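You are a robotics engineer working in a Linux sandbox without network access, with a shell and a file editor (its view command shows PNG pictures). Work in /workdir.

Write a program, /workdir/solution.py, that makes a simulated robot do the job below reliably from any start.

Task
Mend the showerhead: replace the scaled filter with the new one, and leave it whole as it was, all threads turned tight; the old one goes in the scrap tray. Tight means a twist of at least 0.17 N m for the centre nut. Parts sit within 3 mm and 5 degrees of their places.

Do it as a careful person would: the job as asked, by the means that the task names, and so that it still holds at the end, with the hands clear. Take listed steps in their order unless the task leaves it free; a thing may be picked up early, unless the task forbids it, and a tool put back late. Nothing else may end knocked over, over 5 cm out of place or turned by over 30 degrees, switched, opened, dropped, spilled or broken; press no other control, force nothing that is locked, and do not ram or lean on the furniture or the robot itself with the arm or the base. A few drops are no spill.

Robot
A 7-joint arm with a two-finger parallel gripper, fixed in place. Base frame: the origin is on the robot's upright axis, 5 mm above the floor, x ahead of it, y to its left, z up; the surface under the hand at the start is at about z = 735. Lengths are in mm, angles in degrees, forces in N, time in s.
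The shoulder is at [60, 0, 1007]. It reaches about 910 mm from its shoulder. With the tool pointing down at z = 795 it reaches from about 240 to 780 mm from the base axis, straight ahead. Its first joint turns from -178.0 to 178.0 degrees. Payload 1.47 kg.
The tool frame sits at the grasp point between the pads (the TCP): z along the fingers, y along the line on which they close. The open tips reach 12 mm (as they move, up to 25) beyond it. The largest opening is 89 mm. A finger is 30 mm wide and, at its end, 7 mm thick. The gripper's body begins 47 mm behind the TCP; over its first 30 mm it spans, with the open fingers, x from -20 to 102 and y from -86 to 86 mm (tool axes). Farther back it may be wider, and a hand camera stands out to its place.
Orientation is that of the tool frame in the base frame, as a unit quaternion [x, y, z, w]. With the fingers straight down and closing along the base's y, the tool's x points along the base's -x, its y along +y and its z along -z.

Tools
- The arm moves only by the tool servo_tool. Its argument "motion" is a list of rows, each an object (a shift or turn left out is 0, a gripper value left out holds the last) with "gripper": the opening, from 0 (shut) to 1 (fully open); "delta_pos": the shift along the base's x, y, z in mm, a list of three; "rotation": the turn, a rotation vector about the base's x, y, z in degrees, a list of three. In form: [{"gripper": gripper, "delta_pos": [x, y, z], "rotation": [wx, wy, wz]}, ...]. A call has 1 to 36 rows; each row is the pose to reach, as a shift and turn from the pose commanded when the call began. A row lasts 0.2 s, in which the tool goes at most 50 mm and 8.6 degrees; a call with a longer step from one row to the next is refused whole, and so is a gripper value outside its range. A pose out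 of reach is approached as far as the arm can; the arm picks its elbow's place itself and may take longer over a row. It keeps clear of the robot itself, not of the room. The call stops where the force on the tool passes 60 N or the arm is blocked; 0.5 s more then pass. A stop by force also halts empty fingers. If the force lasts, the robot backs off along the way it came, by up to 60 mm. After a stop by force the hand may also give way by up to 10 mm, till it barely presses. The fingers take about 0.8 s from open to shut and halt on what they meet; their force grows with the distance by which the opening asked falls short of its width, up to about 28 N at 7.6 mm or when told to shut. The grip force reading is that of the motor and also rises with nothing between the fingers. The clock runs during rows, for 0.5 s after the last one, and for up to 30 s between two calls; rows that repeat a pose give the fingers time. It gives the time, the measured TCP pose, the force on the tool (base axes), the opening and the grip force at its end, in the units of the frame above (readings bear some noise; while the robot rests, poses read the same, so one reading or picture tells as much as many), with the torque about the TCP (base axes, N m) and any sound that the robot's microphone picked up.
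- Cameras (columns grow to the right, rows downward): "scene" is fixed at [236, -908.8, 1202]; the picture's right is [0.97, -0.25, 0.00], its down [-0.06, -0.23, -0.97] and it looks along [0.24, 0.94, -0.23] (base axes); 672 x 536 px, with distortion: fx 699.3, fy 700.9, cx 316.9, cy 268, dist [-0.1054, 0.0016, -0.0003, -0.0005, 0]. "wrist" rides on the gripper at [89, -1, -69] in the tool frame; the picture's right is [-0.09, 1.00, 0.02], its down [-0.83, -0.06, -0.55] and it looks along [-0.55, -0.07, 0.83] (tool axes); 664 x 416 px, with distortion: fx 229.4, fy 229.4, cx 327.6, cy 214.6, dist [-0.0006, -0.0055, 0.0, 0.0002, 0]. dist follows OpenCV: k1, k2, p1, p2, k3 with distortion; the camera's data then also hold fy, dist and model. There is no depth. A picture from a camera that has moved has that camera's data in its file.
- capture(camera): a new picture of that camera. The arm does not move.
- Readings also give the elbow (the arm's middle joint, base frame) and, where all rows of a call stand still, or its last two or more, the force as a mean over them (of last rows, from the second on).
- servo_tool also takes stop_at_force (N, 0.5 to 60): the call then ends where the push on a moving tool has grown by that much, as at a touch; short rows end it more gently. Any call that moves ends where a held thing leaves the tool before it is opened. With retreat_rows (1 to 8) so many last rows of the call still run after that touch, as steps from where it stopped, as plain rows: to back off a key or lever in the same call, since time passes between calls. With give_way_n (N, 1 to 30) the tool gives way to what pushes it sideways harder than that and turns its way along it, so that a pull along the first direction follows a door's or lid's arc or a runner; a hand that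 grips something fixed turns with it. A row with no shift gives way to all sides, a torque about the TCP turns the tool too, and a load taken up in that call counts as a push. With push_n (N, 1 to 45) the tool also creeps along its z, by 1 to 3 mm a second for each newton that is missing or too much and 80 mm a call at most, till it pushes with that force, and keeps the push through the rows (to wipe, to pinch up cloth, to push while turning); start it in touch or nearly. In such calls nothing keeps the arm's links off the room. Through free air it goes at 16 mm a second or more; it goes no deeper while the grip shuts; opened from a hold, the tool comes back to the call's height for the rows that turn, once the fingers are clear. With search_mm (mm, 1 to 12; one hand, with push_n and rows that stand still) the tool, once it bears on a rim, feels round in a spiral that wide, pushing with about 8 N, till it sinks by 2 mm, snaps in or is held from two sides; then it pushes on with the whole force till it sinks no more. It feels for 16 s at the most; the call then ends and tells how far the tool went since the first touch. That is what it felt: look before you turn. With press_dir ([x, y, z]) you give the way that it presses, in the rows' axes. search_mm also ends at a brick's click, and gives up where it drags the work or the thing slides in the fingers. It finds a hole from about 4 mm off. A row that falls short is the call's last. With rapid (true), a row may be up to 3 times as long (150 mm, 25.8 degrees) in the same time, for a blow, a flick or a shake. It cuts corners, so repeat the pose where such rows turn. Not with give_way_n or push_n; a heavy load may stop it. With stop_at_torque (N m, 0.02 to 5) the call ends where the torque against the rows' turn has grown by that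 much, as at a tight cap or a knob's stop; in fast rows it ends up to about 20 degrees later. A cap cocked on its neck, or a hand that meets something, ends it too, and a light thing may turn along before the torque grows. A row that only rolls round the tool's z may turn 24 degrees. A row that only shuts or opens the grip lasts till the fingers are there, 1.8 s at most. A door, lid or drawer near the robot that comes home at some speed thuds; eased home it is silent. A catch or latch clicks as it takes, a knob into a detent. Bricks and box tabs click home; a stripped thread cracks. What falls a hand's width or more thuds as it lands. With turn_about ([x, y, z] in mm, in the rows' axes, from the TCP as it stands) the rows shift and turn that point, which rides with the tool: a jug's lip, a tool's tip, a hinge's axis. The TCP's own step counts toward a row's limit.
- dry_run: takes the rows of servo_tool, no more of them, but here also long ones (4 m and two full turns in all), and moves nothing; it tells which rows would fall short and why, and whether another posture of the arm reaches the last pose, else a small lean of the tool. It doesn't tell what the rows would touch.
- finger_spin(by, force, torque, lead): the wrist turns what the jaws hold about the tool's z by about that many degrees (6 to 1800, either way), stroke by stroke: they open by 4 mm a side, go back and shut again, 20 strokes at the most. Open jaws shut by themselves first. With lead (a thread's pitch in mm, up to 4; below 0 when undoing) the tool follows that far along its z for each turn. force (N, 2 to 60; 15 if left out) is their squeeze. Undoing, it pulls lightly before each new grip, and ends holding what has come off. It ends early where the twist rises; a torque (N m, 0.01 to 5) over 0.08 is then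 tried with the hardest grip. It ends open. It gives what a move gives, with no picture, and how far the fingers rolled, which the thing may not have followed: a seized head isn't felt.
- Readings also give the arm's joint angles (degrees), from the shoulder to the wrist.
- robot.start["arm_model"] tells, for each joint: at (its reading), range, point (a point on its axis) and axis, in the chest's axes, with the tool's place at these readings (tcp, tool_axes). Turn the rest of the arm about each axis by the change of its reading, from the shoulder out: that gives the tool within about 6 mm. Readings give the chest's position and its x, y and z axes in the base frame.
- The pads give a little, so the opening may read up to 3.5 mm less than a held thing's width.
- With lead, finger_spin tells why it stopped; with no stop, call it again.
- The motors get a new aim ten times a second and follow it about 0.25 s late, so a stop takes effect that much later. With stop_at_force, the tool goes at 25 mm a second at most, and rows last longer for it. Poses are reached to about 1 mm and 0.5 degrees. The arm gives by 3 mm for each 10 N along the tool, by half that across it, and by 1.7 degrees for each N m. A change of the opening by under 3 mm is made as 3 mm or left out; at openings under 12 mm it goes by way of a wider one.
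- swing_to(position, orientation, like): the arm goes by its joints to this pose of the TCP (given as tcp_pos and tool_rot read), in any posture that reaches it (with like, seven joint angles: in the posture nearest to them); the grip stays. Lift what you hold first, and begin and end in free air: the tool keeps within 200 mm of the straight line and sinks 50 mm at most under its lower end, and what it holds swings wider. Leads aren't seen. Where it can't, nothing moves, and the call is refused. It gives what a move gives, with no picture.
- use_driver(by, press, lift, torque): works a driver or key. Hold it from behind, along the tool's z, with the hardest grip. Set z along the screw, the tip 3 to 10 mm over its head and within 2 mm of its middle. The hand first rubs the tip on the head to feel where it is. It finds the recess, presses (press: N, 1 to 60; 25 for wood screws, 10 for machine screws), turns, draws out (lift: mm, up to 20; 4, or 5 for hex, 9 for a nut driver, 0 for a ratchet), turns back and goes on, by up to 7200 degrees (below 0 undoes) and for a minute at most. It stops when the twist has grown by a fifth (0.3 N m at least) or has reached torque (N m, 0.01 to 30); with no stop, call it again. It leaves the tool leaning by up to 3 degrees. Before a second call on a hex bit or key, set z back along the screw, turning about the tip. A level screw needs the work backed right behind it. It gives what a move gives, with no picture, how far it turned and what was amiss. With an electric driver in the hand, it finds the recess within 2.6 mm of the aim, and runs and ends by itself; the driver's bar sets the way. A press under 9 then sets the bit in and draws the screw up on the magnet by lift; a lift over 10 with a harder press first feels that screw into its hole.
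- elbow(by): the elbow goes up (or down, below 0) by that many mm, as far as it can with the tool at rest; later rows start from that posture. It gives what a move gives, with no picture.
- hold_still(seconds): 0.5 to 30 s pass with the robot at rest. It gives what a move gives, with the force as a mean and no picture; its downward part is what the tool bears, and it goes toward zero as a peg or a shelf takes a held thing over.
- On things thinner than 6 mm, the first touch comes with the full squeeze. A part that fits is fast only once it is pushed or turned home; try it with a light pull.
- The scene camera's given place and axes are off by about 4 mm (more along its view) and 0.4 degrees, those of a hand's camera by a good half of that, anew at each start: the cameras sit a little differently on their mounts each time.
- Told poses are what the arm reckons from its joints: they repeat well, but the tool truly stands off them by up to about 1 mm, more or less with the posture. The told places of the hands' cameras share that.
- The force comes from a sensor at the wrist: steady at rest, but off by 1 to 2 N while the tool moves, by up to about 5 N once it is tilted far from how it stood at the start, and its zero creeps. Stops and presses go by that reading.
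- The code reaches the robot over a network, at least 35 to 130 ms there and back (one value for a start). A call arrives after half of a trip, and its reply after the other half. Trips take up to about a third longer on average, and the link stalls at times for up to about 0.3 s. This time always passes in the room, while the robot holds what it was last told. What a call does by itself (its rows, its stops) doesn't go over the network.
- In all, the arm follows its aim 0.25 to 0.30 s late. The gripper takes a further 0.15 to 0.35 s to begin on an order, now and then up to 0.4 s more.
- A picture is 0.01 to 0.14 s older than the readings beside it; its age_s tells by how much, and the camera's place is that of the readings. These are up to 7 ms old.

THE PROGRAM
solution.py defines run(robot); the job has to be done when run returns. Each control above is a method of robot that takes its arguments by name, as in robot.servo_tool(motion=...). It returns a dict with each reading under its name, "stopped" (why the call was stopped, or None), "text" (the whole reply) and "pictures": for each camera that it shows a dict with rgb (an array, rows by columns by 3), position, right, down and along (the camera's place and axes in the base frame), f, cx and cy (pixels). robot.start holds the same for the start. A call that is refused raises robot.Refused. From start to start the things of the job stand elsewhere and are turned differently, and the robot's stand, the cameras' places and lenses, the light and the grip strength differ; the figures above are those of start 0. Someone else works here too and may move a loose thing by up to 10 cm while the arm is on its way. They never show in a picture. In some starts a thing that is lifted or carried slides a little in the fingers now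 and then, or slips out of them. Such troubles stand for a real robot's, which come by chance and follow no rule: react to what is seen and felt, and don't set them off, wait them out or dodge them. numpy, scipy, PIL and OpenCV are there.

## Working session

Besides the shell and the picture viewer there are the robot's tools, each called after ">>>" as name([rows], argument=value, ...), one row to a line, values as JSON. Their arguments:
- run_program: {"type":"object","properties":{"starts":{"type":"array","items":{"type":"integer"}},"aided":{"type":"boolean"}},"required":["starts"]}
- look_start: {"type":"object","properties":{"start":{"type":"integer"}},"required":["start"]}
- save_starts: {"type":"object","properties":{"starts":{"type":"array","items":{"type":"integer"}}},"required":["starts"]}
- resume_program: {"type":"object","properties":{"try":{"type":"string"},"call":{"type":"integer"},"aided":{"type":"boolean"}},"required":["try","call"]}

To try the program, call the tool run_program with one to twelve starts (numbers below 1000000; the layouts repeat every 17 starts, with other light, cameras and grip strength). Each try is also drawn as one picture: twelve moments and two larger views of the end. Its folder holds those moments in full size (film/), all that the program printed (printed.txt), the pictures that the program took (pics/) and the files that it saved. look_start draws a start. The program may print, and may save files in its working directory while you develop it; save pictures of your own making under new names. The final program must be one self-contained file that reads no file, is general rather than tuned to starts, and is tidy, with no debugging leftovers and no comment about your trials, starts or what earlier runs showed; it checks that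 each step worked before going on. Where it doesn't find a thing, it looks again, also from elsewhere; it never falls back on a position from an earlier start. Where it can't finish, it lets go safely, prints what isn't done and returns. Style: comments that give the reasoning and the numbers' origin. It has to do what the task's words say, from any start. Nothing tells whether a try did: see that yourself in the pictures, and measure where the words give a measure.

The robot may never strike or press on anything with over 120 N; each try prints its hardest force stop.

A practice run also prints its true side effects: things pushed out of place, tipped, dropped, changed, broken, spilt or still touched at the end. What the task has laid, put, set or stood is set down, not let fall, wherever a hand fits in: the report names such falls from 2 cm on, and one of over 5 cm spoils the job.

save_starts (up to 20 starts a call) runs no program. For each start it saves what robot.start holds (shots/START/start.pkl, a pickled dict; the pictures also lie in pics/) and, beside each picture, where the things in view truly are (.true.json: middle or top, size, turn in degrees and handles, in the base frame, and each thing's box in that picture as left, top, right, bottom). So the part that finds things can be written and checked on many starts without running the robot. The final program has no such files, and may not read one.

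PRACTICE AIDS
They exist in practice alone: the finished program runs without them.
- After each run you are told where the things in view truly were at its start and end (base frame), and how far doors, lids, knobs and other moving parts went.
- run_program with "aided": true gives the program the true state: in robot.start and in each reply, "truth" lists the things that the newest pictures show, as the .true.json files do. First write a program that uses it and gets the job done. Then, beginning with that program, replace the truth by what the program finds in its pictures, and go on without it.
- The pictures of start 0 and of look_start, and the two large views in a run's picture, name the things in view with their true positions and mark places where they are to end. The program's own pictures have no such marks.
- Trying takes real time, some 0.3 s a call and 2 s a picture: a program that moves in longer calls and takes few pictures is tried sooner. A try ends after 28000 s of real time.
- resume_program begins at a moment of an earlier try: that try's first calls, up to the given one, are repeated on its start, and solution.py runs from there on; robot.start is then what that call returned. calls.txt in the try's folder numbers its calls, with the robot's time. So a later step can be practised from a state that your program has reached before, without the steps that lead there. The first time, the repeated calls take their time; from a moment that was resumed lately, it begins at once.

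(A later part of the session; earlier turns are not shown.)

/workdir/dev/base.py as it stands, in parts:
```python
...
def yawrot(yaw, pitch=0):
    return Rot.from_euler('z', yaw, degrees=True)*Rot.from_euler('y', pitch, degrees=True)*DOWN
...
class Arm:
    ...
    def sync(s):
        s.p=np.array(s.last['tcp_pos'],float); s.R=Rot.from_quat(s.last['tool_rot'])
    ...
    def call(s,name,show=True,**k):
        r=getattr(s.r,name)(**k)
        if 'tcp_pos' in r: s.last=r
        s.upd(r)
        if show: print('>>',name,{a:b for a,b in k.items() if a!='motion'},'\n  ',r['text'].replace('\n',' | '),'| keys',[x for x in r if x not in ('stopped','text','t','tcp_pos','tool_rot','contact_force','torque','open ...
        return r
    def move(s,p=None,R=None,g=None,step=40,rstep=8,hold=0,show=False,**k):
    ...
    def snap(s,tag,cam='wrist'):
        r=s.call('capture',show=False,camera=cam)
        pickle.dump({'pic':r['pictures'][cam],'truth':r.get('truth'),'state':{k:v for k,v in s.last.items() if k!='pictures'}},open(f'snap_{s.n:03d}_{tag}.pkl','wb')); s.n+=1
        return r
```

View /workdir/runs/002_start0/film.png

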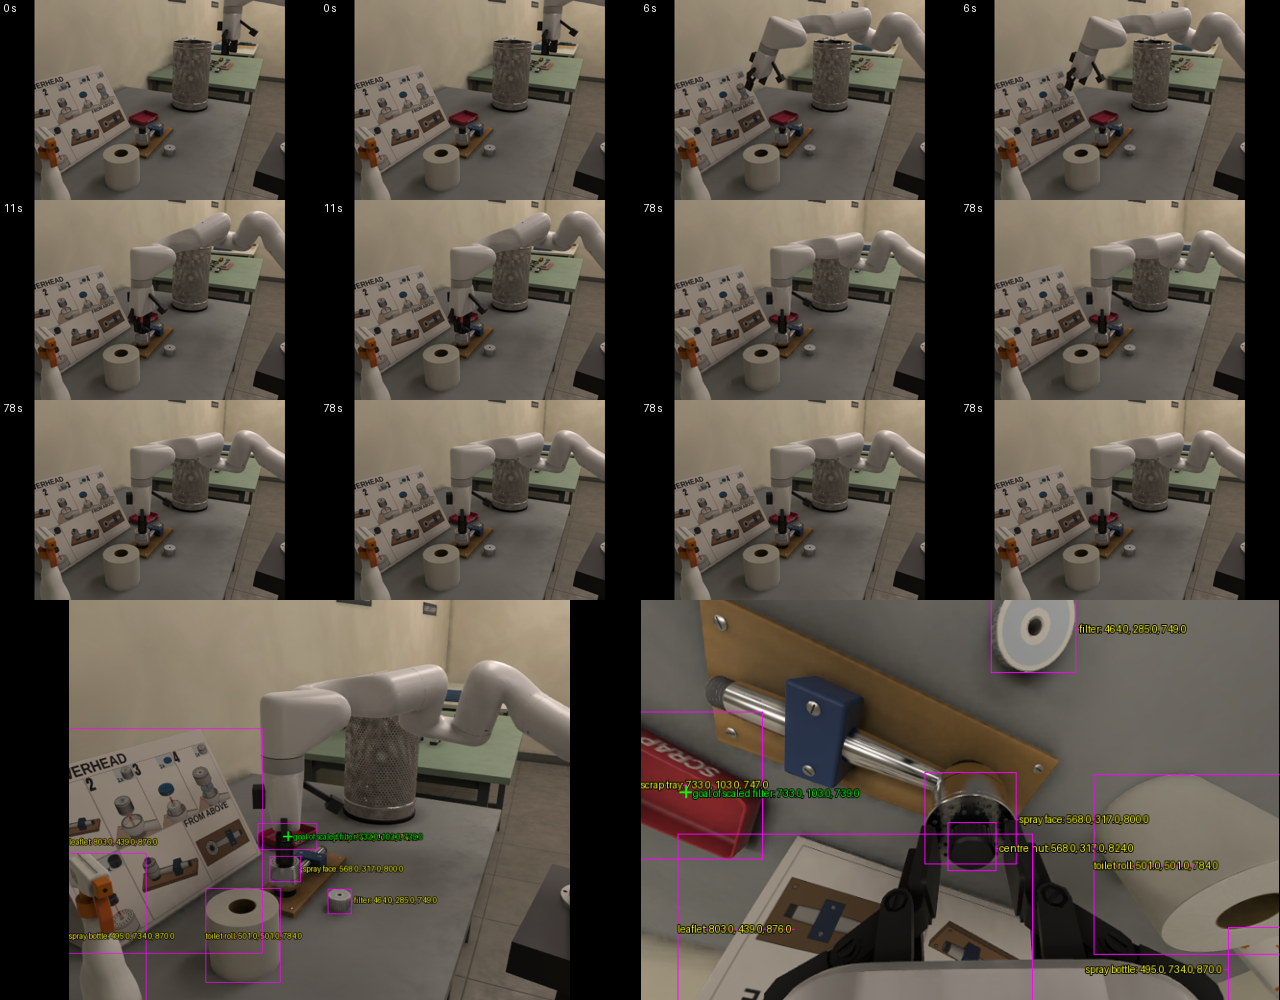

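```bash
cd /workdir && cat > dev/mont.py <<'E'
import sys,cv2,numpy as np
def mont(L,nc,fn,scale=1):
    h=max(l.shape[0] for l in L); w=max(l.shape[1] for l in L)
    L=[cv2.copyMakeBorder(l if l.ndim==3 else np.dstack([l]*3),0,h-l.shape[0],0,w-l.shape[1],cv2.BORDER_CONSTANT) for l in L]
    while len(L)%nc: L.append(np.zeros_like(L[0]))
    im=np.vstack([np.hstack(L[i:i+nc]) for i in range(0,len(L),nc)])
    if scale!=1: im=cv2.resize(im,None,fx=scale,fy=scale,interpolation=cv2.INTER_CUBIC if scale>1 else cv2.INTER_AREA)
    cv2.imwrite(fn,im)
if __name__=='__main__':
    mont([cv2.imread(f) for f in sys.argv[3:]],int(sys.argv[1]),'/workdir/tmp/m.png',float(sys.argv[2]))
E
cd runs/002_start0/pics; python3 /workdir/dev/mont.py 2 1.3 000_wrist.png 002_wrist.png 004_wrist.png 007_wrist.png 011_wrist.png 016_wrist.png; cat 000_wrist.json; cat 000_scene.json
```

```text
{"position": [300.5, -49.7, 1156.3], "right": [0.0881, 0.9959, -0.0202], "down": [0.8307, -0.0623, 0.5533], "along": [0.5497, -0.0655, -0.8328], "f": 229.4, "cx": 327.6, "cy": 214.6, "fy": 229.4, "dist": [-0.0006, -0.0055, 0.0, 0.0002, 0], "model": "radial", "age_s": 0.102}{"position": [43.4, 951.9, 1222.4], "right": [-0.8005, -0.5993, 0.0], "down": [-0.2018, 0.2695, -0.9416], "along": [0.5643, -0.7538, -0.3367], "f": 646.7, "cx": 316.9, "cy": 268.0, "fy": 648.2, "dist": [-0.1054, 0.0016, -0.0003, -0.0005, 0], "model": "radial", "age_s": 0.129}
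```

View /workdir/tmp/m.png

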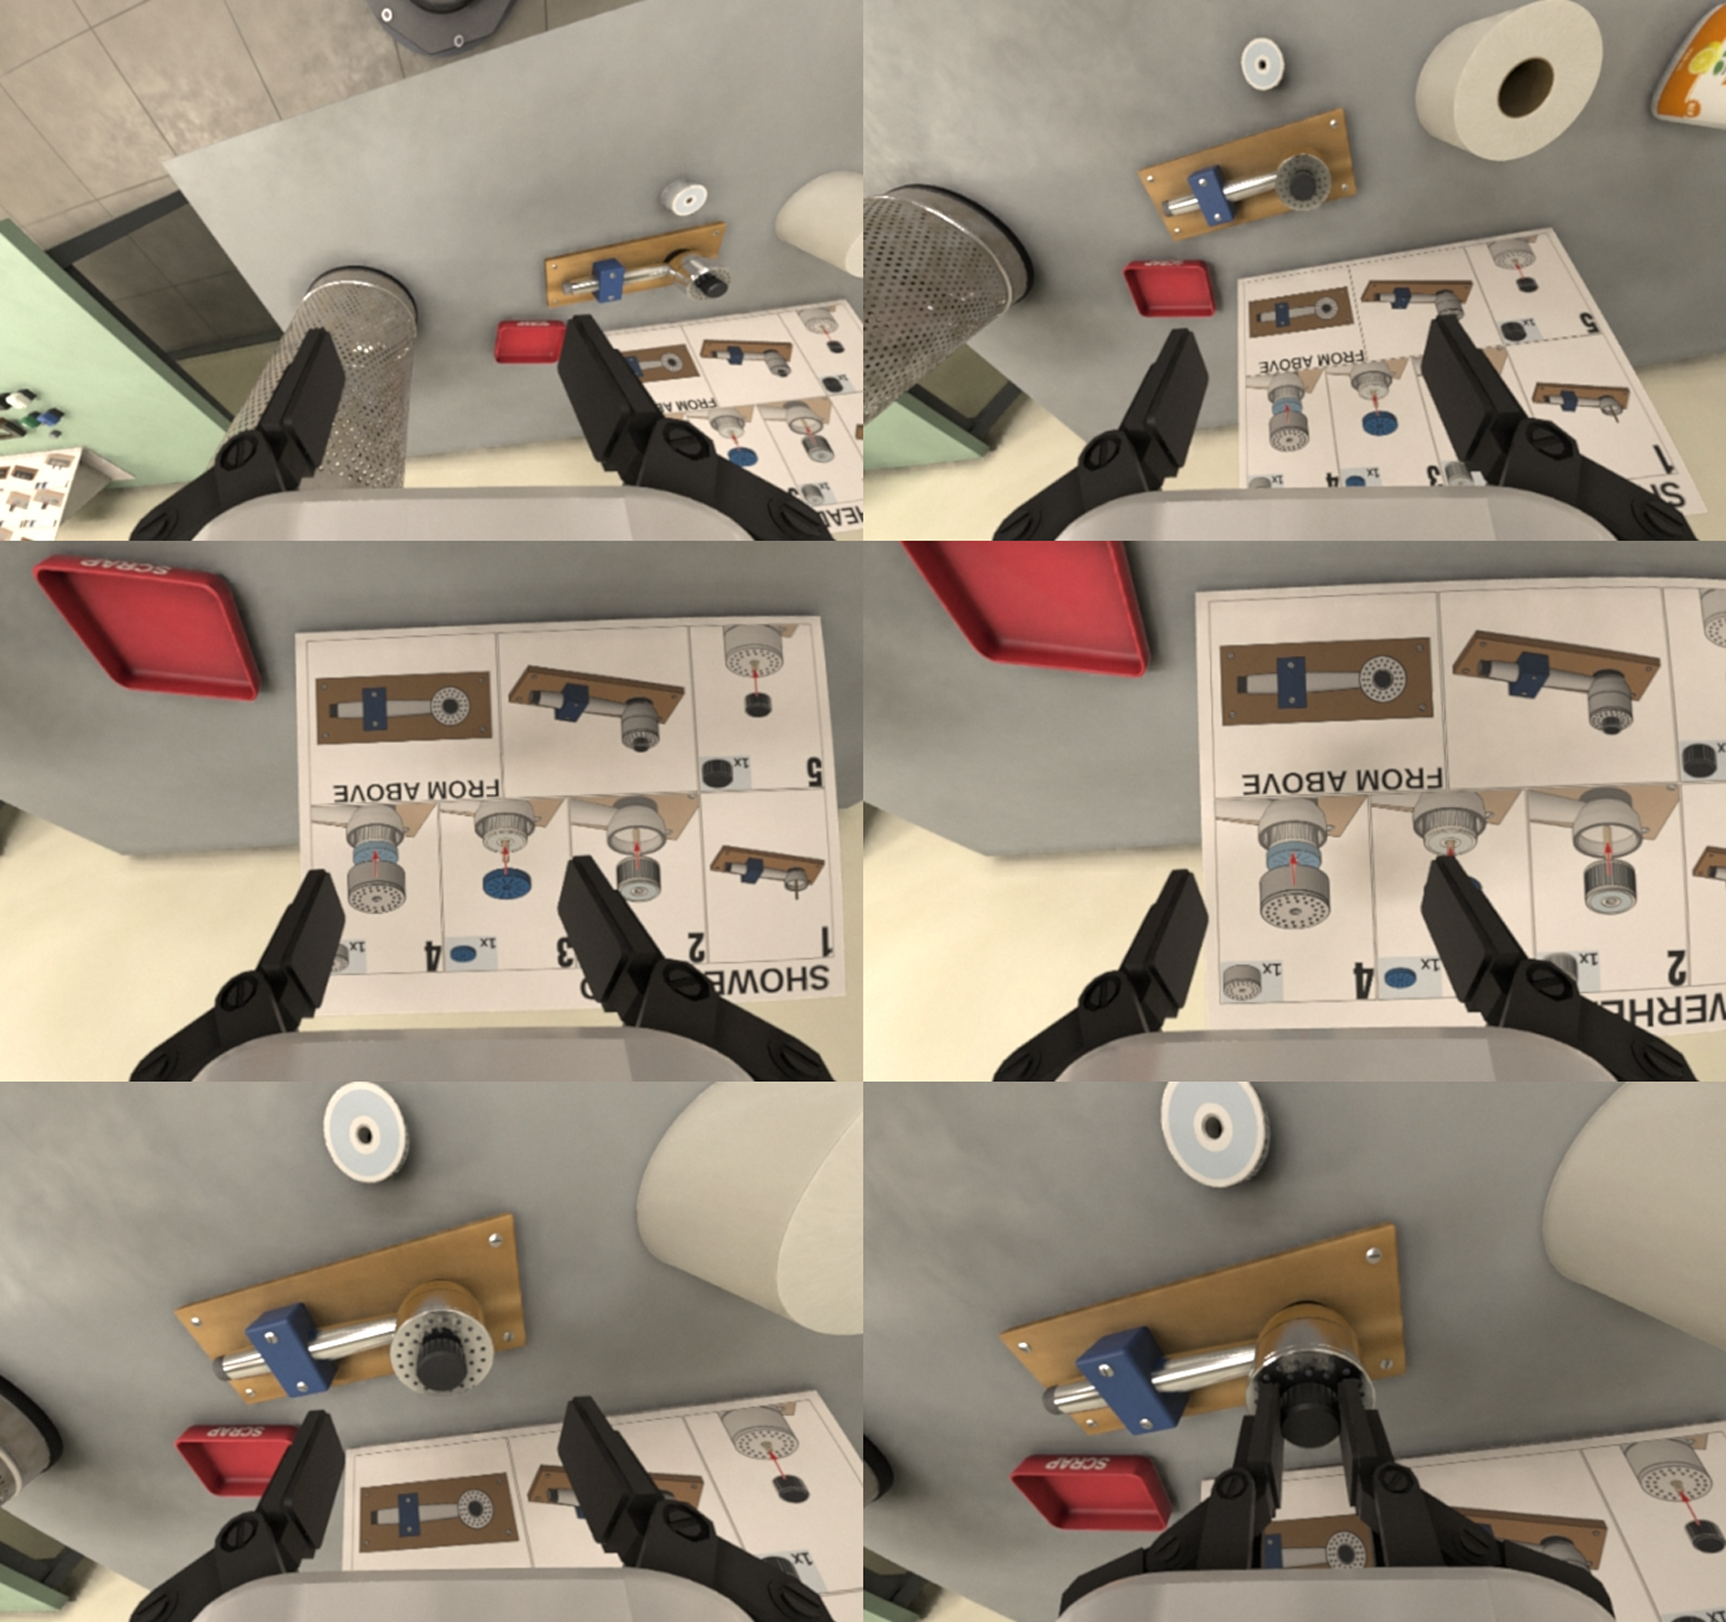

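```bash
cd /workdir && cat > dev/e2.py <<'E'
def tr(a):
    a.call('capture',show=False,camera='wrist')
    for n,t in a.truth.items():
        if any(k in n for k in ('filter','nut','face','disc','flow','sh ')) or n not in ('scrap','toilet roll','leaflet','scrap tray','spray bottle','emptied perforated bin'): print('     T',n,t.get('centre'),t['size'],t['yaw'],t.get('tilt'),t.get('foot_top_z'))
def run(robot):
    a=Arm(robot)
    tr(a)
    c=np.array([568,317.])
    for i in range(4):
        r=a.call('finger_spin',by=-1800,force=28,lead=-1.0)
        a.sync(); tr(a)
        if r['opening']<30: break
    a.move(a.p+[0,0,40]); a.snap('nutoff');a.snap('nutoff','scene'); tr(a)
    a.move(a.p+[0,0,20],yawrot(0)); a.snap('nutoff')
    def park(xy,z):
        a.move([xy[0],xy[1],a.p[2]]); a.move([xy[0],xy[1],z+10]); a.move([xy[0],xy[1],z-10],step=2,stop_at_force=3,show=True)
        a.move(g=a.last['opening']+15); a.move(a.p+[0,0,60]); a.snap('parked'); a.move([xy[0],xy[1],900],g=89); tr(a)
    park([440,200],735+27)
    a.move([c[0],c[1],880]); a.snap('face')
    a.move([c[0],c[1],814+21.4-15],g=80); a.move(g=0,show=True); a.snap('facegrip')
    a.move(a.p+[0,0,10],step=2,show=True);a.move(a.p+[0,0,45],step=5,show=True); a.snap('faceoff'); a.snap('faceoff','scene'); tr(a)
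    park([440,100],735+29+6.4)
    a.move([c[0],c[1],880]); a.snap('disc'); a.move([c[0],c[1],850]); a.snap('disc');a.snap('disc','scene'); tr(a)
E
cat dev/base.py dev/e2.py > solution.py
```

```text
(no output)
```

>>> resume_program(try="runs/002_start0", call=16, aided=true)

```text
start 0: the program ran to its end; ended at 259 s after 45 calls; force stops 1, the hardest at 60 N; side effects: none; picture: runs/003_start0/film.png
truly, at the start (base frame, mm): filter middle [464.0, 285.0, 749.0], turned -76.0 degrees; spray face middle [568.0, 317.0, 800.0], turned -80.0 degrees; centre nut middle [568.0, 317.0, 822.0], turned 40.0 degrees; scrap top [733.0, 103.0, 739.0], turned -93.0 degrees; tumbler middle [455.0, 60.0, 781.0], turned -1.0 degrees; emptied perforated bin middle [646.0, -206.0, 915.0], turned 95.0 degrees
truly, at the end (base frame, mm): 
| tool_rot: [-0.003, 1.0, -0.003, 0.005] | contact_force: [0.2, -0.1, 0.8] | torque: [-0.01, 0.04, 0.0] | opening: 58.4 | gripper_force: 26.1 | joint angles: [108.7, -66.1, -86.9, 137.3, -71.9, 74.7, -116.0] | elbow: [195.1, -235.9, 1128.0] | joints allow a turn about the tool's z of: [330.0, -60.0] | chest position: [-0.3, -0.0, 1007.1] | chest axes: [[1.0, 0.0, 0.0], [0.0, 1.0, 0.0], [0.0, 0.0, 1.0]] | stops so far: 1, the hardest at 60 N | stopped in row 3: the force on the tool changed by as much as was asked; the commanded pose now lies on the row's line, as far along as the tool got | keys ["joints allow a turn about the tool's z of", 'stops so far', 'stopped in row 3', 'truth', 'pictures'] []
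STOPPED stopped in row 3: the force on the tool changed by as much as was asked; the commanded pose now lies on the row's line, as far along as the tool got
  mv [440.  100.  760.4] -> [443.7, 103.0, 814.9] F [0.2, -0.1, 0.8] T [-0.01, 0.04, 0.0] o 58.4 26.1 t 251.0
  mv [443.7 103.  814.9] -> [442.7, 102.2, 815.1] F [0.1, 0.1, 0.0] T [-0.01, 0.01, 0.01] o 73.2 0.1 t 252.5
  mv [443.7 103.  874.9] -> [443.0, 102.0, 875.1] F [-0.2, 0.2, 0.0] T [-0.02, -0.03, -0.01] o 73.2 0.0 t 253.6
  mv [440. 100. 900.] -> [439.5, 98.9, 900.1] F [-0.1, 0.2, -0.1] T [-0.02, -0.02, 0.01] o 88.8 0.2 t 255.1
     T filter [464.0, 285.0, 749.0] [42.0, 42.0, 28.0] -76.0 0 [735.0, 763.0]
     T spray face [411.0, 195.0, 751.0] [57.0, 57.0, 29.0] 171.0 177 [735.0, 767.0]
     T centre nut [456.0, 205.0, 743.0] [26.0, 26.0, 15.0] -163.0 0 [735.0, 750.0]
     T tumbler [455.0, 60.0, 781.0] [80.0, 78.0, 92.0] -1.0 0 [735.0, 827.0]
     T spreader disc [568.0, 317.0, 805.0] [46.0, 46.0, 9.0] -80.0 0 [801.0, 810.0]
     T scaled filter [568.0, 317.0, 787.0] [42.0, 42.0, 28.0] -80.0 0 [773.0, 801.0]
  mv [568. 317. 880.] -> [567.9, 316.2, 879.4] F [0.2, 0.0, -0.2] T [0.01, 0.0, 0.0] o 88.8 0.1 t 257.3
  mv [568. 317. 850.] -> [567.4, 316.4, 850.6] F [-0.2, 0.2, -0.2] T [-0.02, -0.02, 0.01] o 88.8 0.1 t 258.3
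     T filter [464.0, 285.0, 749.0] [42.0, 42.0, 28.0] -76.0 0 [735.0, 763.0]
     T spray face [411.0, 195.0, 751.0] [57.0, 57.0, 29.0] 171.0 177 [735.0, 767.0]
     T centre nut [456.0, 205.0, 743.0] [26.0, 26.0, 15.0] -163.0 0 [735.0, 750.0]
     T tumbler [455.0, 60.0, 781.0] [80.0, 78.0, 92.0] -1.0 0 [735.0, 827.0]
     T spreader disc [568.0, 317.0, 805.0] [46.0, 46.0, 9.0] -80.0 0 [801.0, 810.0]
     T scaled filter [568.0, 317.0, 787.0] [42.0, 42.0, 28.0] -80.0 0 [773.0, 801.0]
```

```bash
cd /workdir && cat > dev/p.sh <<'E'
#!/bin/bash
sed -E 's/\| chest position[^|]*\| chest axes[^|]*//; s/\| keys .*//; s/\| elbow[^|]*//' /workdir/runs/$1*/printed.txt | cut -c1-${2:-600}
E
chmod +x dev/p.sh; dev/p.sh 003; ls runs/003_start0/pics
```

```text
     T filter [464.0, 285.0, 749.0] [42.0, 42.0, 28.0] -76.0 0 [735.0, 763.0]
     T spray face [568.0, 317.0, 800.0] [57.0, 57.0, 29.0] -80.0 0 [785.0, 814.0]
     T centre nut [568.0, 317.0, 824.0] [26.0, 26.0, 15.0] 83.0 0 [816.0, 831.0]
     T tumbler [455.0, 60.0, 781.0] [80.0, 78.0, 92.0] -1.0 0 [735.0, 827.0]
>> finger_spin {'by': -1800, 'force': 28, 'lead': -1.0} 
   t: 141.6 | tcp_pos: [568.8, 316.4, 847.7] | tool_rot: [-0.338, 0.941, -0.001, -0.001] | contact_force: [0.0, 0.3, -0.2] | mean force: [-0.01, 0.28, -0.19] | torque: [-0.04, -0.02, -0.01] | opening: 38.4 | gripper_force: 0.2 | joint angles: [160.9, -70.3, -96.3, 88.5, -70.1, 84.7, -152.2] | fingers rolled: -720.0 | strokes: 5 
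     T filter [464.0, 285.0, 749.0] [42.0, 42.0, 28.0] -76.0 0 [735.0, 763.0]
     T spray face [568.0, 317.0, 800.0] [57.0, 57.0, 29.0] -80.0 0 [785.0, 814.0]
     T centre nut [568.0, 317.0, 826.0] [26.0, 26.0, 15.0] 84.0 0 [818.0, 833.0]
     T tumbler [455.0, 60.0, 781.0] [80.0, 78.0, 92.0] -1.0 0 [735.0, 827.0]
>> finger_spin {'by': -1800, 'force': 28, 'lead': -1.0} 
   t: 205.2 | tcp_pos: [568.8, 316.6, 849.8] | tool_rot: [-0.335, 0.942, 0.001, 0.002] | contact_force: [0.0, 0.4, -0.1] | mean force: [0.0, 0.3, -0.12] | torque: [-0.06, 0.0, 0.01] | opening: 38.4 | gripper_force: 0.0 | joint angles: [160.5, -70.1, -96.1, 88.8, -70.1, 84.4, -151.8] | fingers rolled: -720.0 | strokes: 5 
     T filter [464.0, 285.0, 749.0] [42.0, 42.0, 28.0] -76.0 0 [735.0, 763.0]
     T spray face [568.0, 317.0, 800.0] [57.0, 57.0, 29.0] -80.0 0 [785.0, 814.0]
     T centre nut [568.0, 317.0, 828.0] [26.0, 26.0, 15.0] 83.0 0 [820.0, 835.0]
     T tumbler [455.0, 60.0, 781.0] [80.0, 78.0, 92.0] -1.0 0 [735.0, 827.0]
>> finger_spin {'by': -1800, 'force': 28, 'lead': -1.0} 
   t: 223.9 | tcp_pos: [568.4, 316.1, 855.8] | tool_rot: [-0.335, 0.942, 0.0, 0.003] | contact_force: [-0.1, 0.1, -0.3] | torque: [-0.02, -0.03, 0.01] | opening: 24.8 | gripper_force: 28.0 | joint angles: [160.5, -69.6, -95.7, 88.7, -69.6, 85.0, -151.9] | fingers rolled: -180.0 | strokes: 2 | stopped: it has come off its thread and is still held 
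     T filter [464.0, 285.0, 749.0] [42.0, 42.0, 28.0] -76.0 0 [735.0, 763.0]
     T spray face [568.0, 317.0, 800.0] [57.0, 57.0, 29.0] -80.0 0 [785.0, 814.0]
     T centre nut [569.0, 316.0, 834.0] [26.0, 26.0, 15.0] -96.0 0 [826.0, 841.0]
     T tumbler [455.0, 60.0, 781.0] [80.0, 78.0, 92.0] -1.0 0 [735.0, 827.0]
  mv [568.4 316.1 895.8] -> [568.6, 315.3, 895.8] F [0.3, 0.3, 0.0] T [-0.05, 0.02, 0.01] o 24.8 27.3 t 224.9
     T filter [464.0, 285.0, 749.0] [42.0, 42.0, 28.0] -76.0 0 [735.0, 763.0]
     T spray face [568.0, 317.0, 800.0] [57.0, 57.0, 29.0] -80.0 0 [785.0, 814.0]
     T centre nut [569.0, 316.0, 874.0] [26.0, 26.0, 15.0] -96.0 0 [866.0, 881.0]
     T tumbler [455.0, 60.0, 781.0] [80.0, 78.0, 92.0] -1.0 0 [735.0, 827.0]
  mv [568.4 316.1 915.8] -> [568.3, 315.9, 915.5] F [0.4, 0.0, -0.1] T [0.0, 0.03, 0.0] o 24.8 27.6 t 226.9
  mv [440.  200.  915.8] -> [439.4, 200.0, 915.8] F [0.3, 0.3, -0.2] T [-0.03, 0.05, 0.01] o 24.8 28.0 t 228.9
  mv [440. 200. 772.] -> [439.9, 199.7, 770.9] F [0.1, 0.1, 0.1] T [-0.01, 0.0, -0.01] o 24.8 27.5 t 230.5
>> servo_tool {'stop_at_force': 3} 
   t: 232.5 | tcp_pos: [440.1, 200.3, 762.9] | tool_rot: [-0.002, 1.0, 0.0, 0.0] | contact_force: [-0.2, 0.2, 0.7] | torque: [-0.05, -0.01, 0.0] | opening: 24.8 | gripper_force: 27.8 | joint angles: [130.1, -67.3, -98.0, 130.8, -77.2, 69.6, -103.2] | joints allow a turn about the tool's z of: [310.0, -70.0] | stopped in row 7: the force on the tool changed by as much as was asked; the commanded pose now lies on the row's line, as far along as the tool got 
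STOPPED stopped in row 7: the force on the tool changed by as much as was asked; the commanded pose now lies on the row's line, as far along as the tool got
  mv [440. 200. 752.] -> [440.1, 200.3, 762.9] F [-0.2, 0.2, 0.7] T [-0.05, -0.01, 0.0] o 24.8 27.8 t 232.5
  mv [440.1 200.3 762.9] -> [440.1, 200.3, 762.9] F [0.0, 0.3, 0.0] T [-0.04, 0.0, 0.0] o 39.2 0.0 t 233.8
  mv [440.1 200.3 822.9] -> [439.8, 199.4, 823.6] F [0.2, 0.2, -0.1] T [-0.03, 0.01, 0.0] o 39.2 0.0 t 234.9
  mv [440. 200. 900.] -> [439.9, 199.8, 899.8] F [0.1, 0.2, -0.1] T [-0.01, 0.01, 0.0] o 88.4 0.1 t 236.6
     T filter [464.0, 285.0, 749.0] [42.0, 42.0, 28.0] -76.0 0 [735.0, 763.0]
     T spray face [568.0, 317.0, 800.0] [57.0, 57.0, 29.0] -80.0 0 [785.0, 814.0]
     T centre nut [441.0, 200.0, 743.0] [26.0, 26.0, 15.0] -135.0 0 [735.0, 750.0]
     T tumbler [455.0, 60.0, 781.0] [80.0, 78.0, 92.0] -1.0 0 [735.0, 827.0]
  mv [568. 317. 880.] -> [568.3, 316.2, 879.8] F [0.0, 0.2, 0.0] T [-0.02, 0.0, 0.0] o 88.8 0.1 t 238.5
  mv [568.  317.  820.4] -> [568.2, 316.9, 820.3] F [0.4, 0.3, 0.2] T [-0.04, 0.06, 0.0] o 79.6 0.0 t 239.7
>> servo_tool {} 
   t: 241.7 | tcp_pos: [567.7, 316.7, 820.0] | tool_rot: [-0.002, 1.0, -0.001, -0.001] | contact_force: [-0.2, 0.2, 0.2] | mean force: [0.0, 0.26, 0.08] | torque: [-0.02, -0.03, 0.01] | opening: 56.4 | gripper_force: 27.4 | joint angles: [161.7, -67.7, -102.7, 90.0, -67.1, 78.4, -113.4] | joints allow a turn about the tool's z of: [300.0, -60.0] 
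  mv [568.  317.  820.4] -> [567.7, 316.7, 820.0] F [-0.2, 0.2, 0.2] T [-0.02, -0.03, 0.01] o 56.4 27.4 t 241.7
>> servo_tool {} 
   t: 243.5 | tcp_pos: [567.9, 316.6, 830.5] | tool_rot: [-0.002, 1.0, -0.001, -0.001] | contact_force: [-0.2, 0.3, -0.6] | torque: [-0.03, -0.03, 0.0] | opening: 56.4 | gripper_force: 27.0 | joint angles: [161.5, -67.0, -102.0, 89.7, -66.4, 79.2, -113.7] | joints allow a turn about the tool's z of: [300.0, -60.0] 
  mv [568.  317.  830.4] -> [567.9, 316.6, 830.5] F [-0.2, 0.3, -0.6] T [-0.03, -0.03, 0.0] o 56.4 27.0 t 243.5
>> servo_tool {} 
   t: 246.0 | tcp_pos: [567.7, 316.8, 876.0] | tool_rot: [-0.002, 1.0, -0.001, -0.001] | contact_force: [0.0, 0.3, -0.4] | torque: [-0.02, 0.0, 0.0] | opening: 56.4 | gripper_force: 27.4 | joint angles: [161.4, -63.8, -98.8, 87.5, -63.2, 83.3, -114.9] | joints allow a turn about the tool's z of: [300.0, -60.0] 
  mv [568.  317.  875.4] -> [567.7, 316.8, 876.0] F [0.0, 0.3, -0.4] T [-0.02, 0.0, 0.0] o 56.4 27.4 t 246.0
     T filter [464.0, 285.0, 749.0] [42.0, 42.0, 28.0] -76.0 0 [735.0, 763.0]
     T spray face [568.0, 317.0, 855.0] [57.0, 57.0, 29.0] -80.0 0 [841.0, 870.0]
     T centre nut [441.0, 200.0, 743.0] [26.0, 26.0, 15.0] -135.0 0 [735.0, 750.0]
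     T tumbler [455.0, 60.0, 781.0] [80.0, 78.0, 92.0] -1.0 0 [735.0, 827.0]
     T spreader disc [568.0, 317.0, 805.0] [46.0, 46.0, 9.0] -80.0 0 [801.0, 810.0]
     T scaled filter [568.0, 317.0, 787.0] [42.0, 42.0, 28.0] -80.0 0 [773.0, 801.0]
  mv [440.  100.  875.4] -> [439.9, 99.4, 876.1] F [0.2, 0.5, 0.0] T [-0.05, 0.02, 0.01] o 56.4 28.0 t 248.4
STOPPED stopped in row 3: the force on the tool passed its limit at 60 N (the readings are from after the stop); the commanded pose is now the measured one
  mv [440.  100.  780.4] -> [443.6, 101.4, 814.6] F [-0.1, 0.0, 0.7] T [-0.01, 0.01, 0.0] o 58.8 25.5 t 249.8
>> servo_tool {'stop_at_force': 3} 
   t: 251.0 | tcp_pos: [443.7, 103.0, 814.9] | tool_rot: [-0.003, 1.0, -0.003, 0.005] | contact_force: [0.2, -0.1, 0.8] | torque: [-0.01, 0.04, 0.0] | opening: 58.4 | gripper_force: 26.1 | joint angles: [108.7, -66.1, -86.9, 137.3, -71.9, 74.7, -116.0] | joints allow a turn about the tool's z of: [330.0, -60.0] | stops so far: 1, the hardest at 60 N | stopped in row 3: the force on the tool changed by as much as was asked; the commanded pose now lies on the row's line, as far along as the tool got 
STOPPED stopped in row 3: the force on the tool changed by as much as was asked; the commanded pose now lies on the row's line, as far along as the tool got
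  mv [440.  100.  760.4] -> [443.7, 103.0, 814.9] F [0.2, -0.1, 0.8] T [-0.01, 0.04, 0.0] o 58.4 26.1 t 251.0
  mv [443.7 103.  814.9] -> [442.7, 102.2, 815.1] F [0.1, 0.1, 0.0] T [-0.01, 0.01, 0.01] o 73.2 0.1 t 252.5
  mv [443.7 103.  874.9] -> [443.0, 102.0, 875.1] F [-0.2, 0.2, 0.0] T [-0.02, -0.03, -0.01] o 73.2 0.0 t 253.6
  mv [440. 100. 900.] -> [439.5, 98.9, 900.1] F [-0.1, 0.2, -0.1] T [-0.02, -0.02, 0.01] o 88.8 0.2 t 255.1
     T filter [464.0, 285.0, 749.0] [42.0, 42.0, 28.0] -76.0 0 [735.0, 763.0]
     T spray face [411.0, 195.0, 751.0] [57.0, 57.0, 29.0] 171.0 177 [735.0, 767.0]
     T centre nut [456.0, 205.0, 743.0] [26.0, 26.0, 15.0] -163.0 0 [735.0, 750.0]
     T tumbler [455.0, 60.0, 781.0] [80.0, 78.0, 92.0] -1.0 0 [735.0, 827.0]
     T spreader disc [568.0, 317.0, 805.0] [46.0, 46.0, 9.0] -80.0 0 [801.0, 810.0]
     T scaled filter [568.0, 317.0, 787.0] [42.0, 42.0, 28.0] -80.0 0 [773.0, 801.0]
  mv [568. 317. 880.] -> [567.9, 316.2, 879.4] F [0.2, 0.0, -0.2] T [0.01, 0.0, 0.0] o 88.8 0.1 t 257.3
  mv [568. 317. 850.] -> [567.4, 316.4, 850.6] F [-0.2, 0.2, -0.2] T [-0.02, -0.02, 0.01] o 88.8 0.1 t 258.3
     T filter [464.0, 285.0, 749.0] [42.0, 42.0, 28.0] -76.0 0 [735.0, 763.0]
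     T spray face [411.0, 195.0, 751.0] [57.0, 57.0, 29.0] 171.0 177 [735.0, 767.0]
     T centre nut [456.0, 205.0, 743.0] [26.0, 26.0, 15.0] -163.0 0 [735.0, 750.0]
     T tumbler [455.0, 60.0, 781.0] [80.0, 78.0, 92.0] -1.0 0 [735.0, 827.0]
     T spreader disc [568.0, 317.0, 805.0] [46.0, 46.0, 9.0] -80.0 0 [801.0, 810.0]
     T scaled filter [568.0, 317.0, 787.0] [42.0, 42.0, 28.0] -80.0 0 [773.0, 801.0]
021_wrist.json
021_wrist.png
024_wrist.json
024_wrist.png
027_wrist.json
027_wrist.png
030_wrist.json
030_wrist.png
032_wrist.json
032_wrist.png
033_scene.json
033_scene.png
034_wrist.json
034_wrist.png
036_wrist.json
036_wrist.png
042_wrist.json
042_wrist.png
044_wrist.json
044_wrist.png
047_wrist.json
047_wrist.png
050_wrist.json
050_wrist.png
053_wrist.json
053_wrist.png
054_scene.json
054_scene.png
055_wrist.json
055_wrist.png
061_wrist.json
061_wrist.png
063_wrist.json
063_wrist.png
065_wrist.json
065_wrist.png
067_wrist.json
067_wrist.png
068_scene.json
068_scene.png
069_wrist.json
069_wrist.png
```

View /workdir/runs/003_start0/film.png

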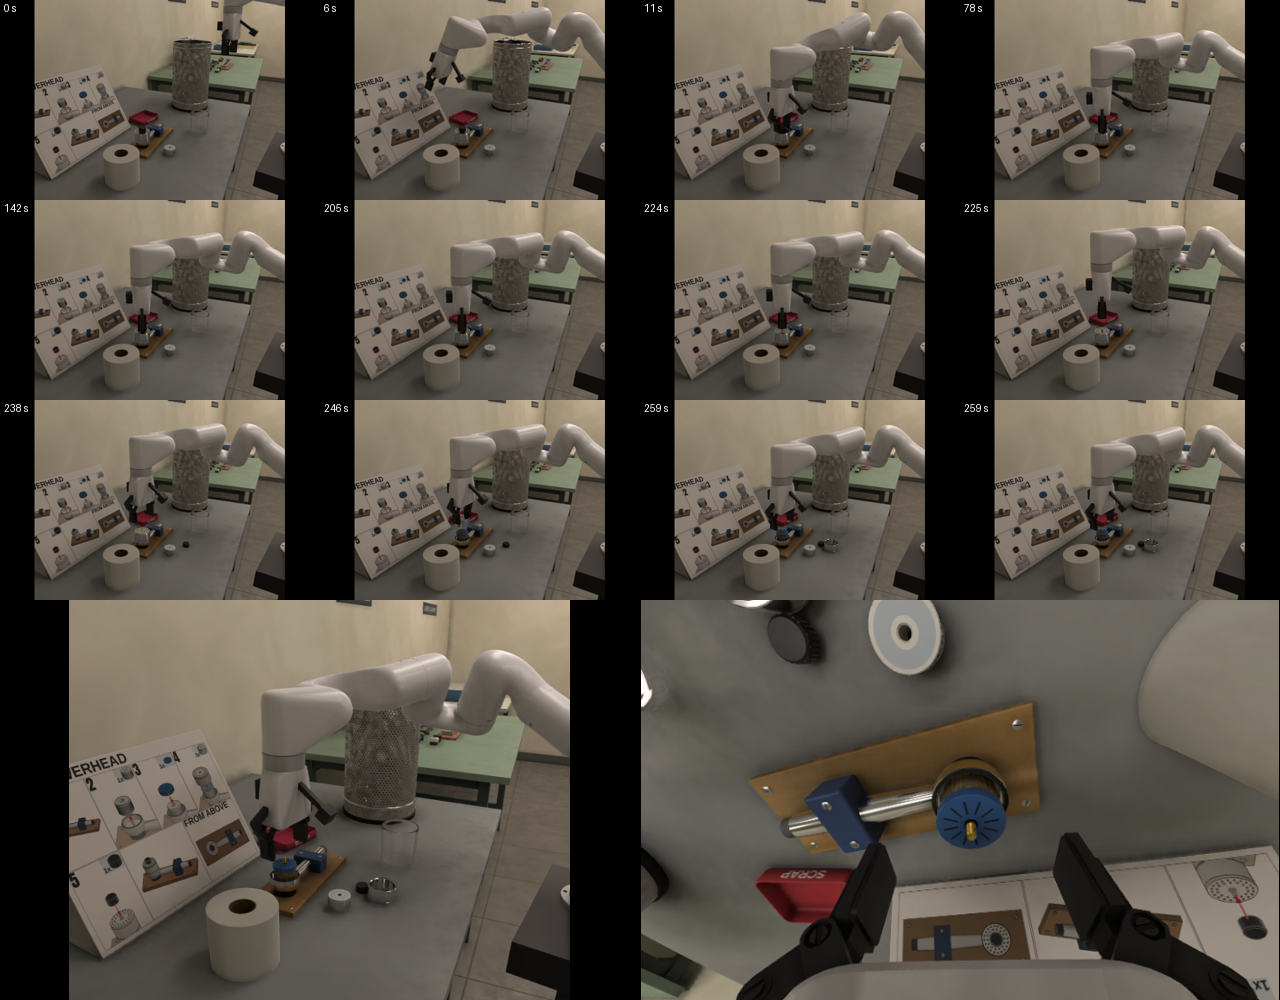

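```bash
cd /workdir/runs/003_start0/pics; python3 - <<'E'
import sys; sys.path.insert(0,'/workdir/dev')
from mont import *
L=[cv2.imread(f'{n:03d}_wrist.png')[130:330,220:460] for n in (30,32,47,50,53,65,67,42,36)]
mont(L,3,'/workdir/tmp/m.png',2.6)
E
```

```text
(no output)
```

View /workdir/tmp/m.png

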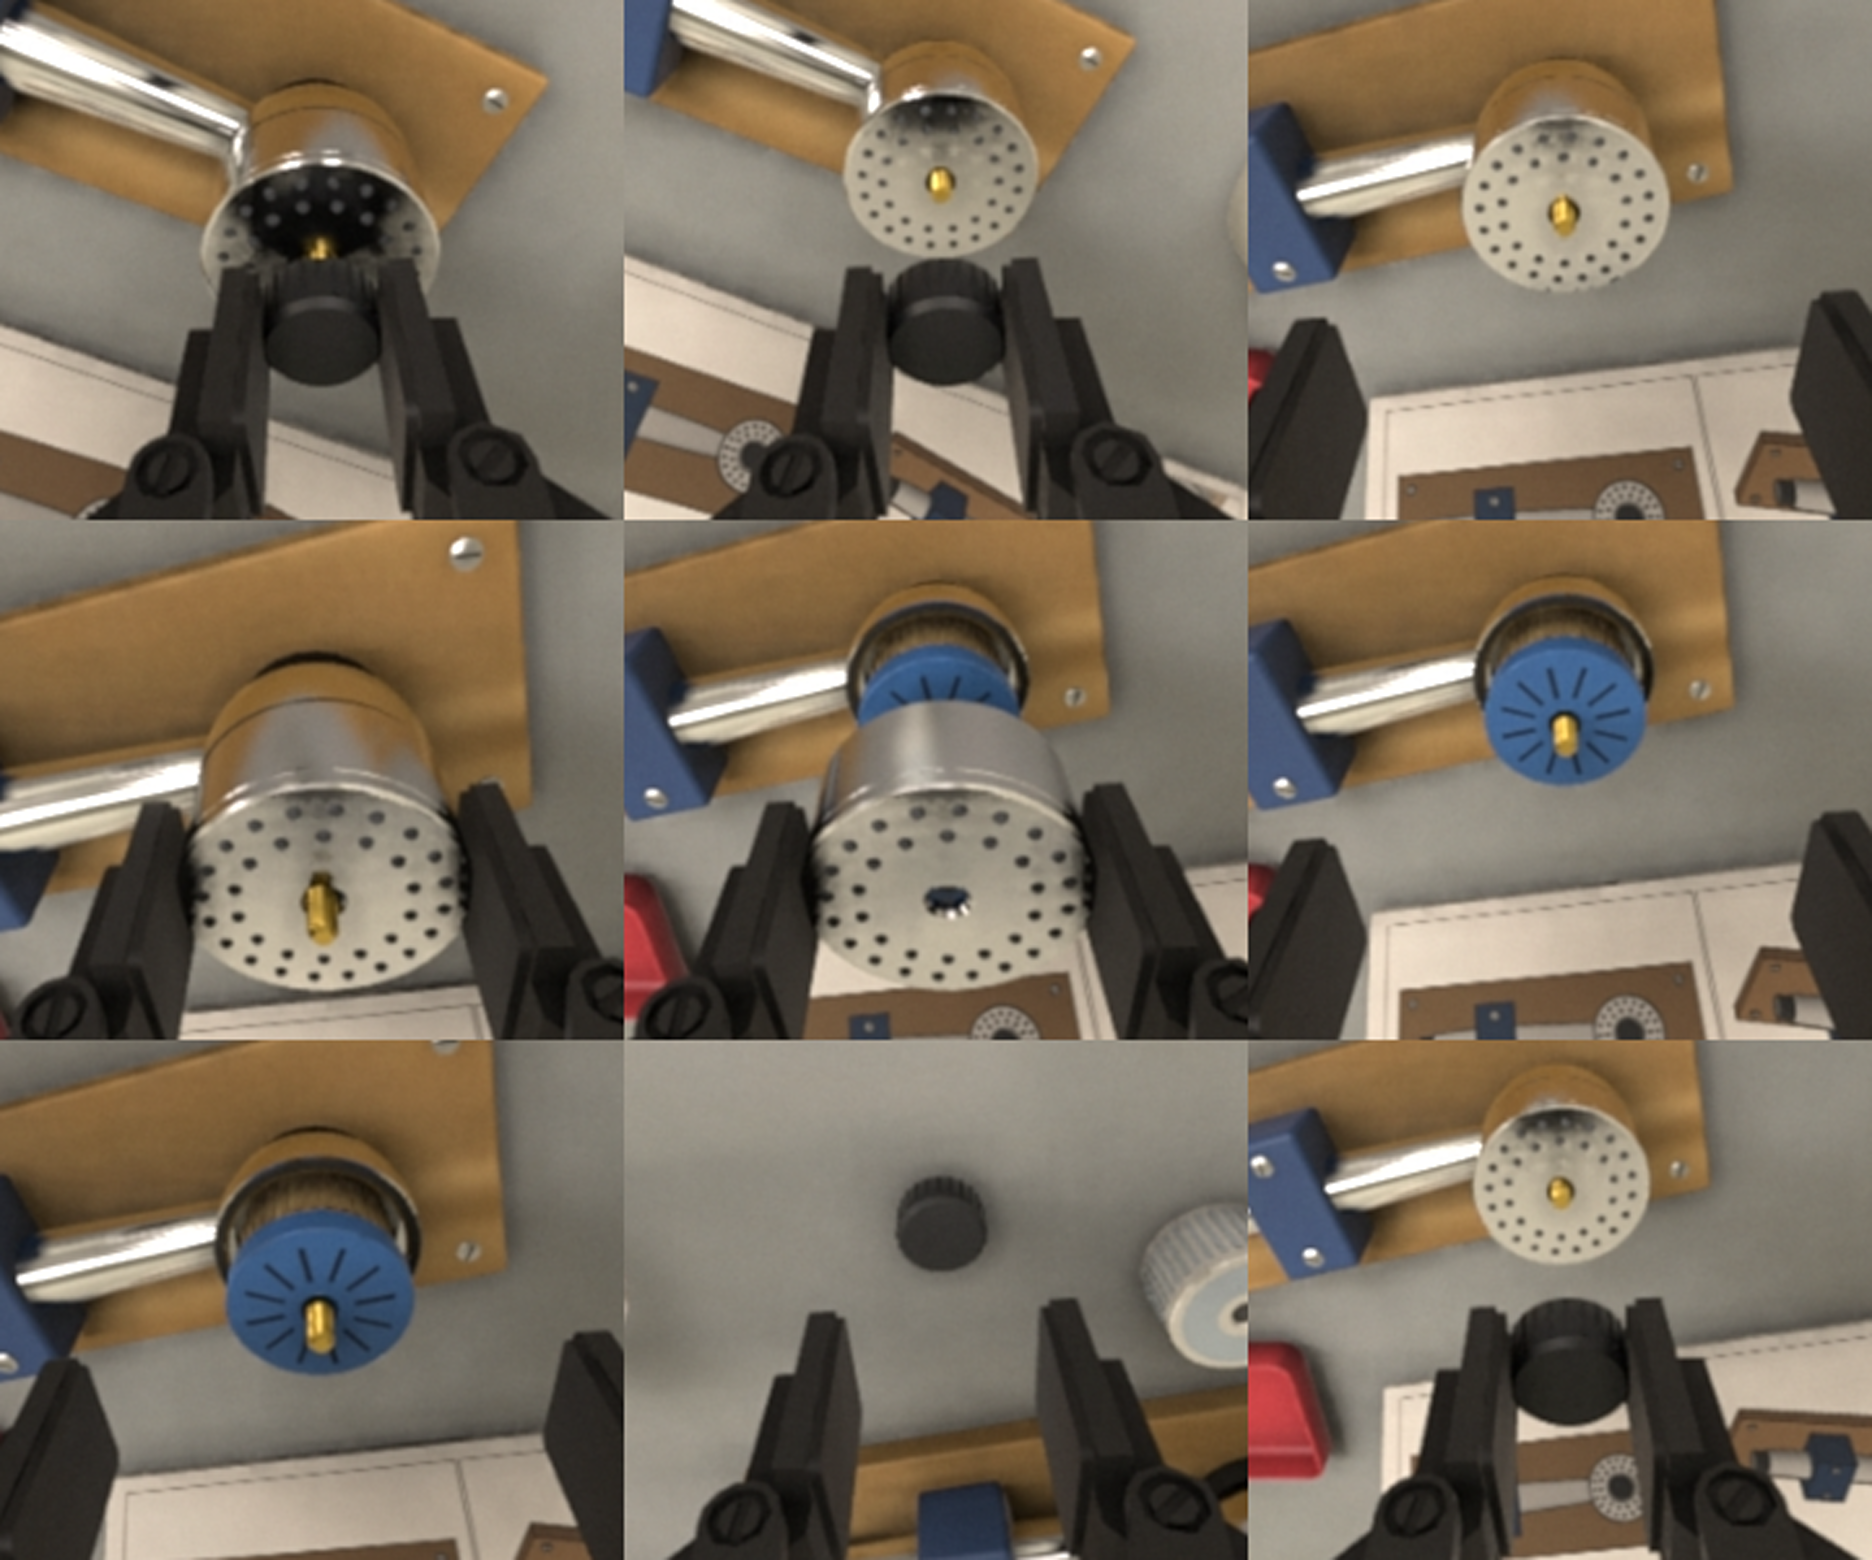

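```bash
cd /workdir && cat > dev/cam.py <<'E'
import numpy as np,cv2
def proj(c,P):
    P=np.asarray(P,float); d=P-np.array(c['position']); x=d@np.array(c['right']); y=d@np.array(c['down']); z=d@np.array(c['along'])
    x=x/z;y=y/z;k1,k2,p1,p2,k3=c['dist'];r=x*x+y*y;g=1+k1*r+k2*r*r+k3*r**3
    return np.stack([c['cx']+c['f']*(x*g+2*p1*x*y+p2*(r+2*x*x)),c['cy']+c['fy']*(y*g+p1*(r+2*y*y)+2*p2*x*y)],-1)
E
python3 - <<'E'
import sys,pickle; sys.path.insert(0,'/workdir/dev')
from mont import *; from cam import *
L=[]
for i,ax in ((9,0),(0,0),(4,1)):
    s=pickle.load(open(f'/workdir/shots/{i}/start.pkl','rb')); c=s['pictures']['scene']; p=np.array(s['tcp_pos'])
    u,v=np.meshgrid(np.arange(-160,160,.5),np.arange(330,-40,-.5))
    P=np.zeros(u.shape+(3,))+p; P[...,ax]+=u; P[...,2]+=v
    q=proj(c,P).astype(np.float32); im=cv2.remap(c['rgb'],q[...,0],q[...,1],cv2.INTER_CUBIC)[...,::-1].copy()
    for k in range(-150,160,50): cv2.line(im,(2*(k+160),0),(2*(k+160),740),(0,255,0),1); cv2.putText(im,str(k),(2*(k+160),730),0,.4,(0,255,255))
    for k in range(0,330,50): cv2.line(im,(0,2*(330-k)),(640,2*(330-k)),(0,255,0),1); cv2.putText(im,str(k),(0,2*(330-k)),0,.4,(0,255,255))
    L.append(im)
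mont(L,3,'/workdir/tmp/m.png',.8)
for i in range(17):
    s=pickle.load(open(f'/workdir/shots/{i}/start.pkl','rb')); print(s['pictures']['wrist']['dist'],s['pictures']['wrist']['model'],s['pictures']['scene']['dist'])
E
```

```text
[-0.0006 -0.0055  0.      0.0002  0.    ] radial [-0.1054  0.0016 -0.0003 -0.0005  0.    ]
[ 0.0267 -0.0114 -0.0008 -0.0001  0.    ] radial [-0.0982  0.0132  0.0013 -0.0006  0.    ]
[ 0.0377 -0.0065 -0.0023  0.0004  0.    ] radial [-0.1169  0.0475  0.0002  0.001   0.    ]
[ 0.0589 -0.0212  0.0018  0.0003  0.    ] radial [-0.0886  0.0348  0.0009  0.0015  0.    ]
[-0.0128  0.004  -0.0002  0.0011  0.    ] radial [-0.1203  0.0352 -0.0004  0.0013  0.    ]
[ 0.0312 -0.0098 -0.0004  0.0011  0.    ] radial [-0.1248  0.0319 -0.0011 -0.0009  0.    ]
[-0.0144 -0.0007 -0.0004  0.0002  0.    ] radial [-0.0574  0.0311  0.0001 -0.0014  0.    ]
[ 0.0121 -0.0113  0.0009  0.0005  0.    ] radial [-0.1079  0.0335 -0.0018  0.      0.    ]
[-0.0021 -0.0179 -0.0012  0.0002  0.    ] radial [-0.0929  0.0272 -0.0005 -0.0001  0.    ]
[ 0.0085  0.0013 -0.0013 -0.0005  0.    ] radial [-0.1158  0.0411 -0.0018  0.001   0.    ]
[ 0.0404 -0.0145 -0.0019  0.0014  0.    ] radial [-0.1067  0.0226  0.0017 -0.0002  0.    ]
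[-0.0076 -0.0092  0.0022  0.0012  0.    ] radial [-0.1146  0.0247 -0.0007  0.0008  0.    ]
[ 0.0018  0.0093 -0.0002 -0.0007  0.    ] radial [-1.15e-01  3.41e-02  5.00e-04  1.00e-04  0.00e+00]
[ 0.0014 -0.0168  0.0005 -0.0006  0.    ] radial [-1.183e-01  3.110e-02  1.000e-03  1.000e-04  0.000e+00]
[-0.0075  0.006   0.0009  0.0003  0.    ] radial [-0.1029  0.0429  0.0003 -0.001   0.    ]
[-0.0065 -0.0114 -0.0004 -0.0001  0.    ] radial [-0.0789  0.0224 -0.001   0.0004  0.    ]
[-0.0121 -0.0012 -0.0015 -0.0002  0.    ] radial [-0.0684  0.0204 -0.0017 -0.0001  0.    ]
```

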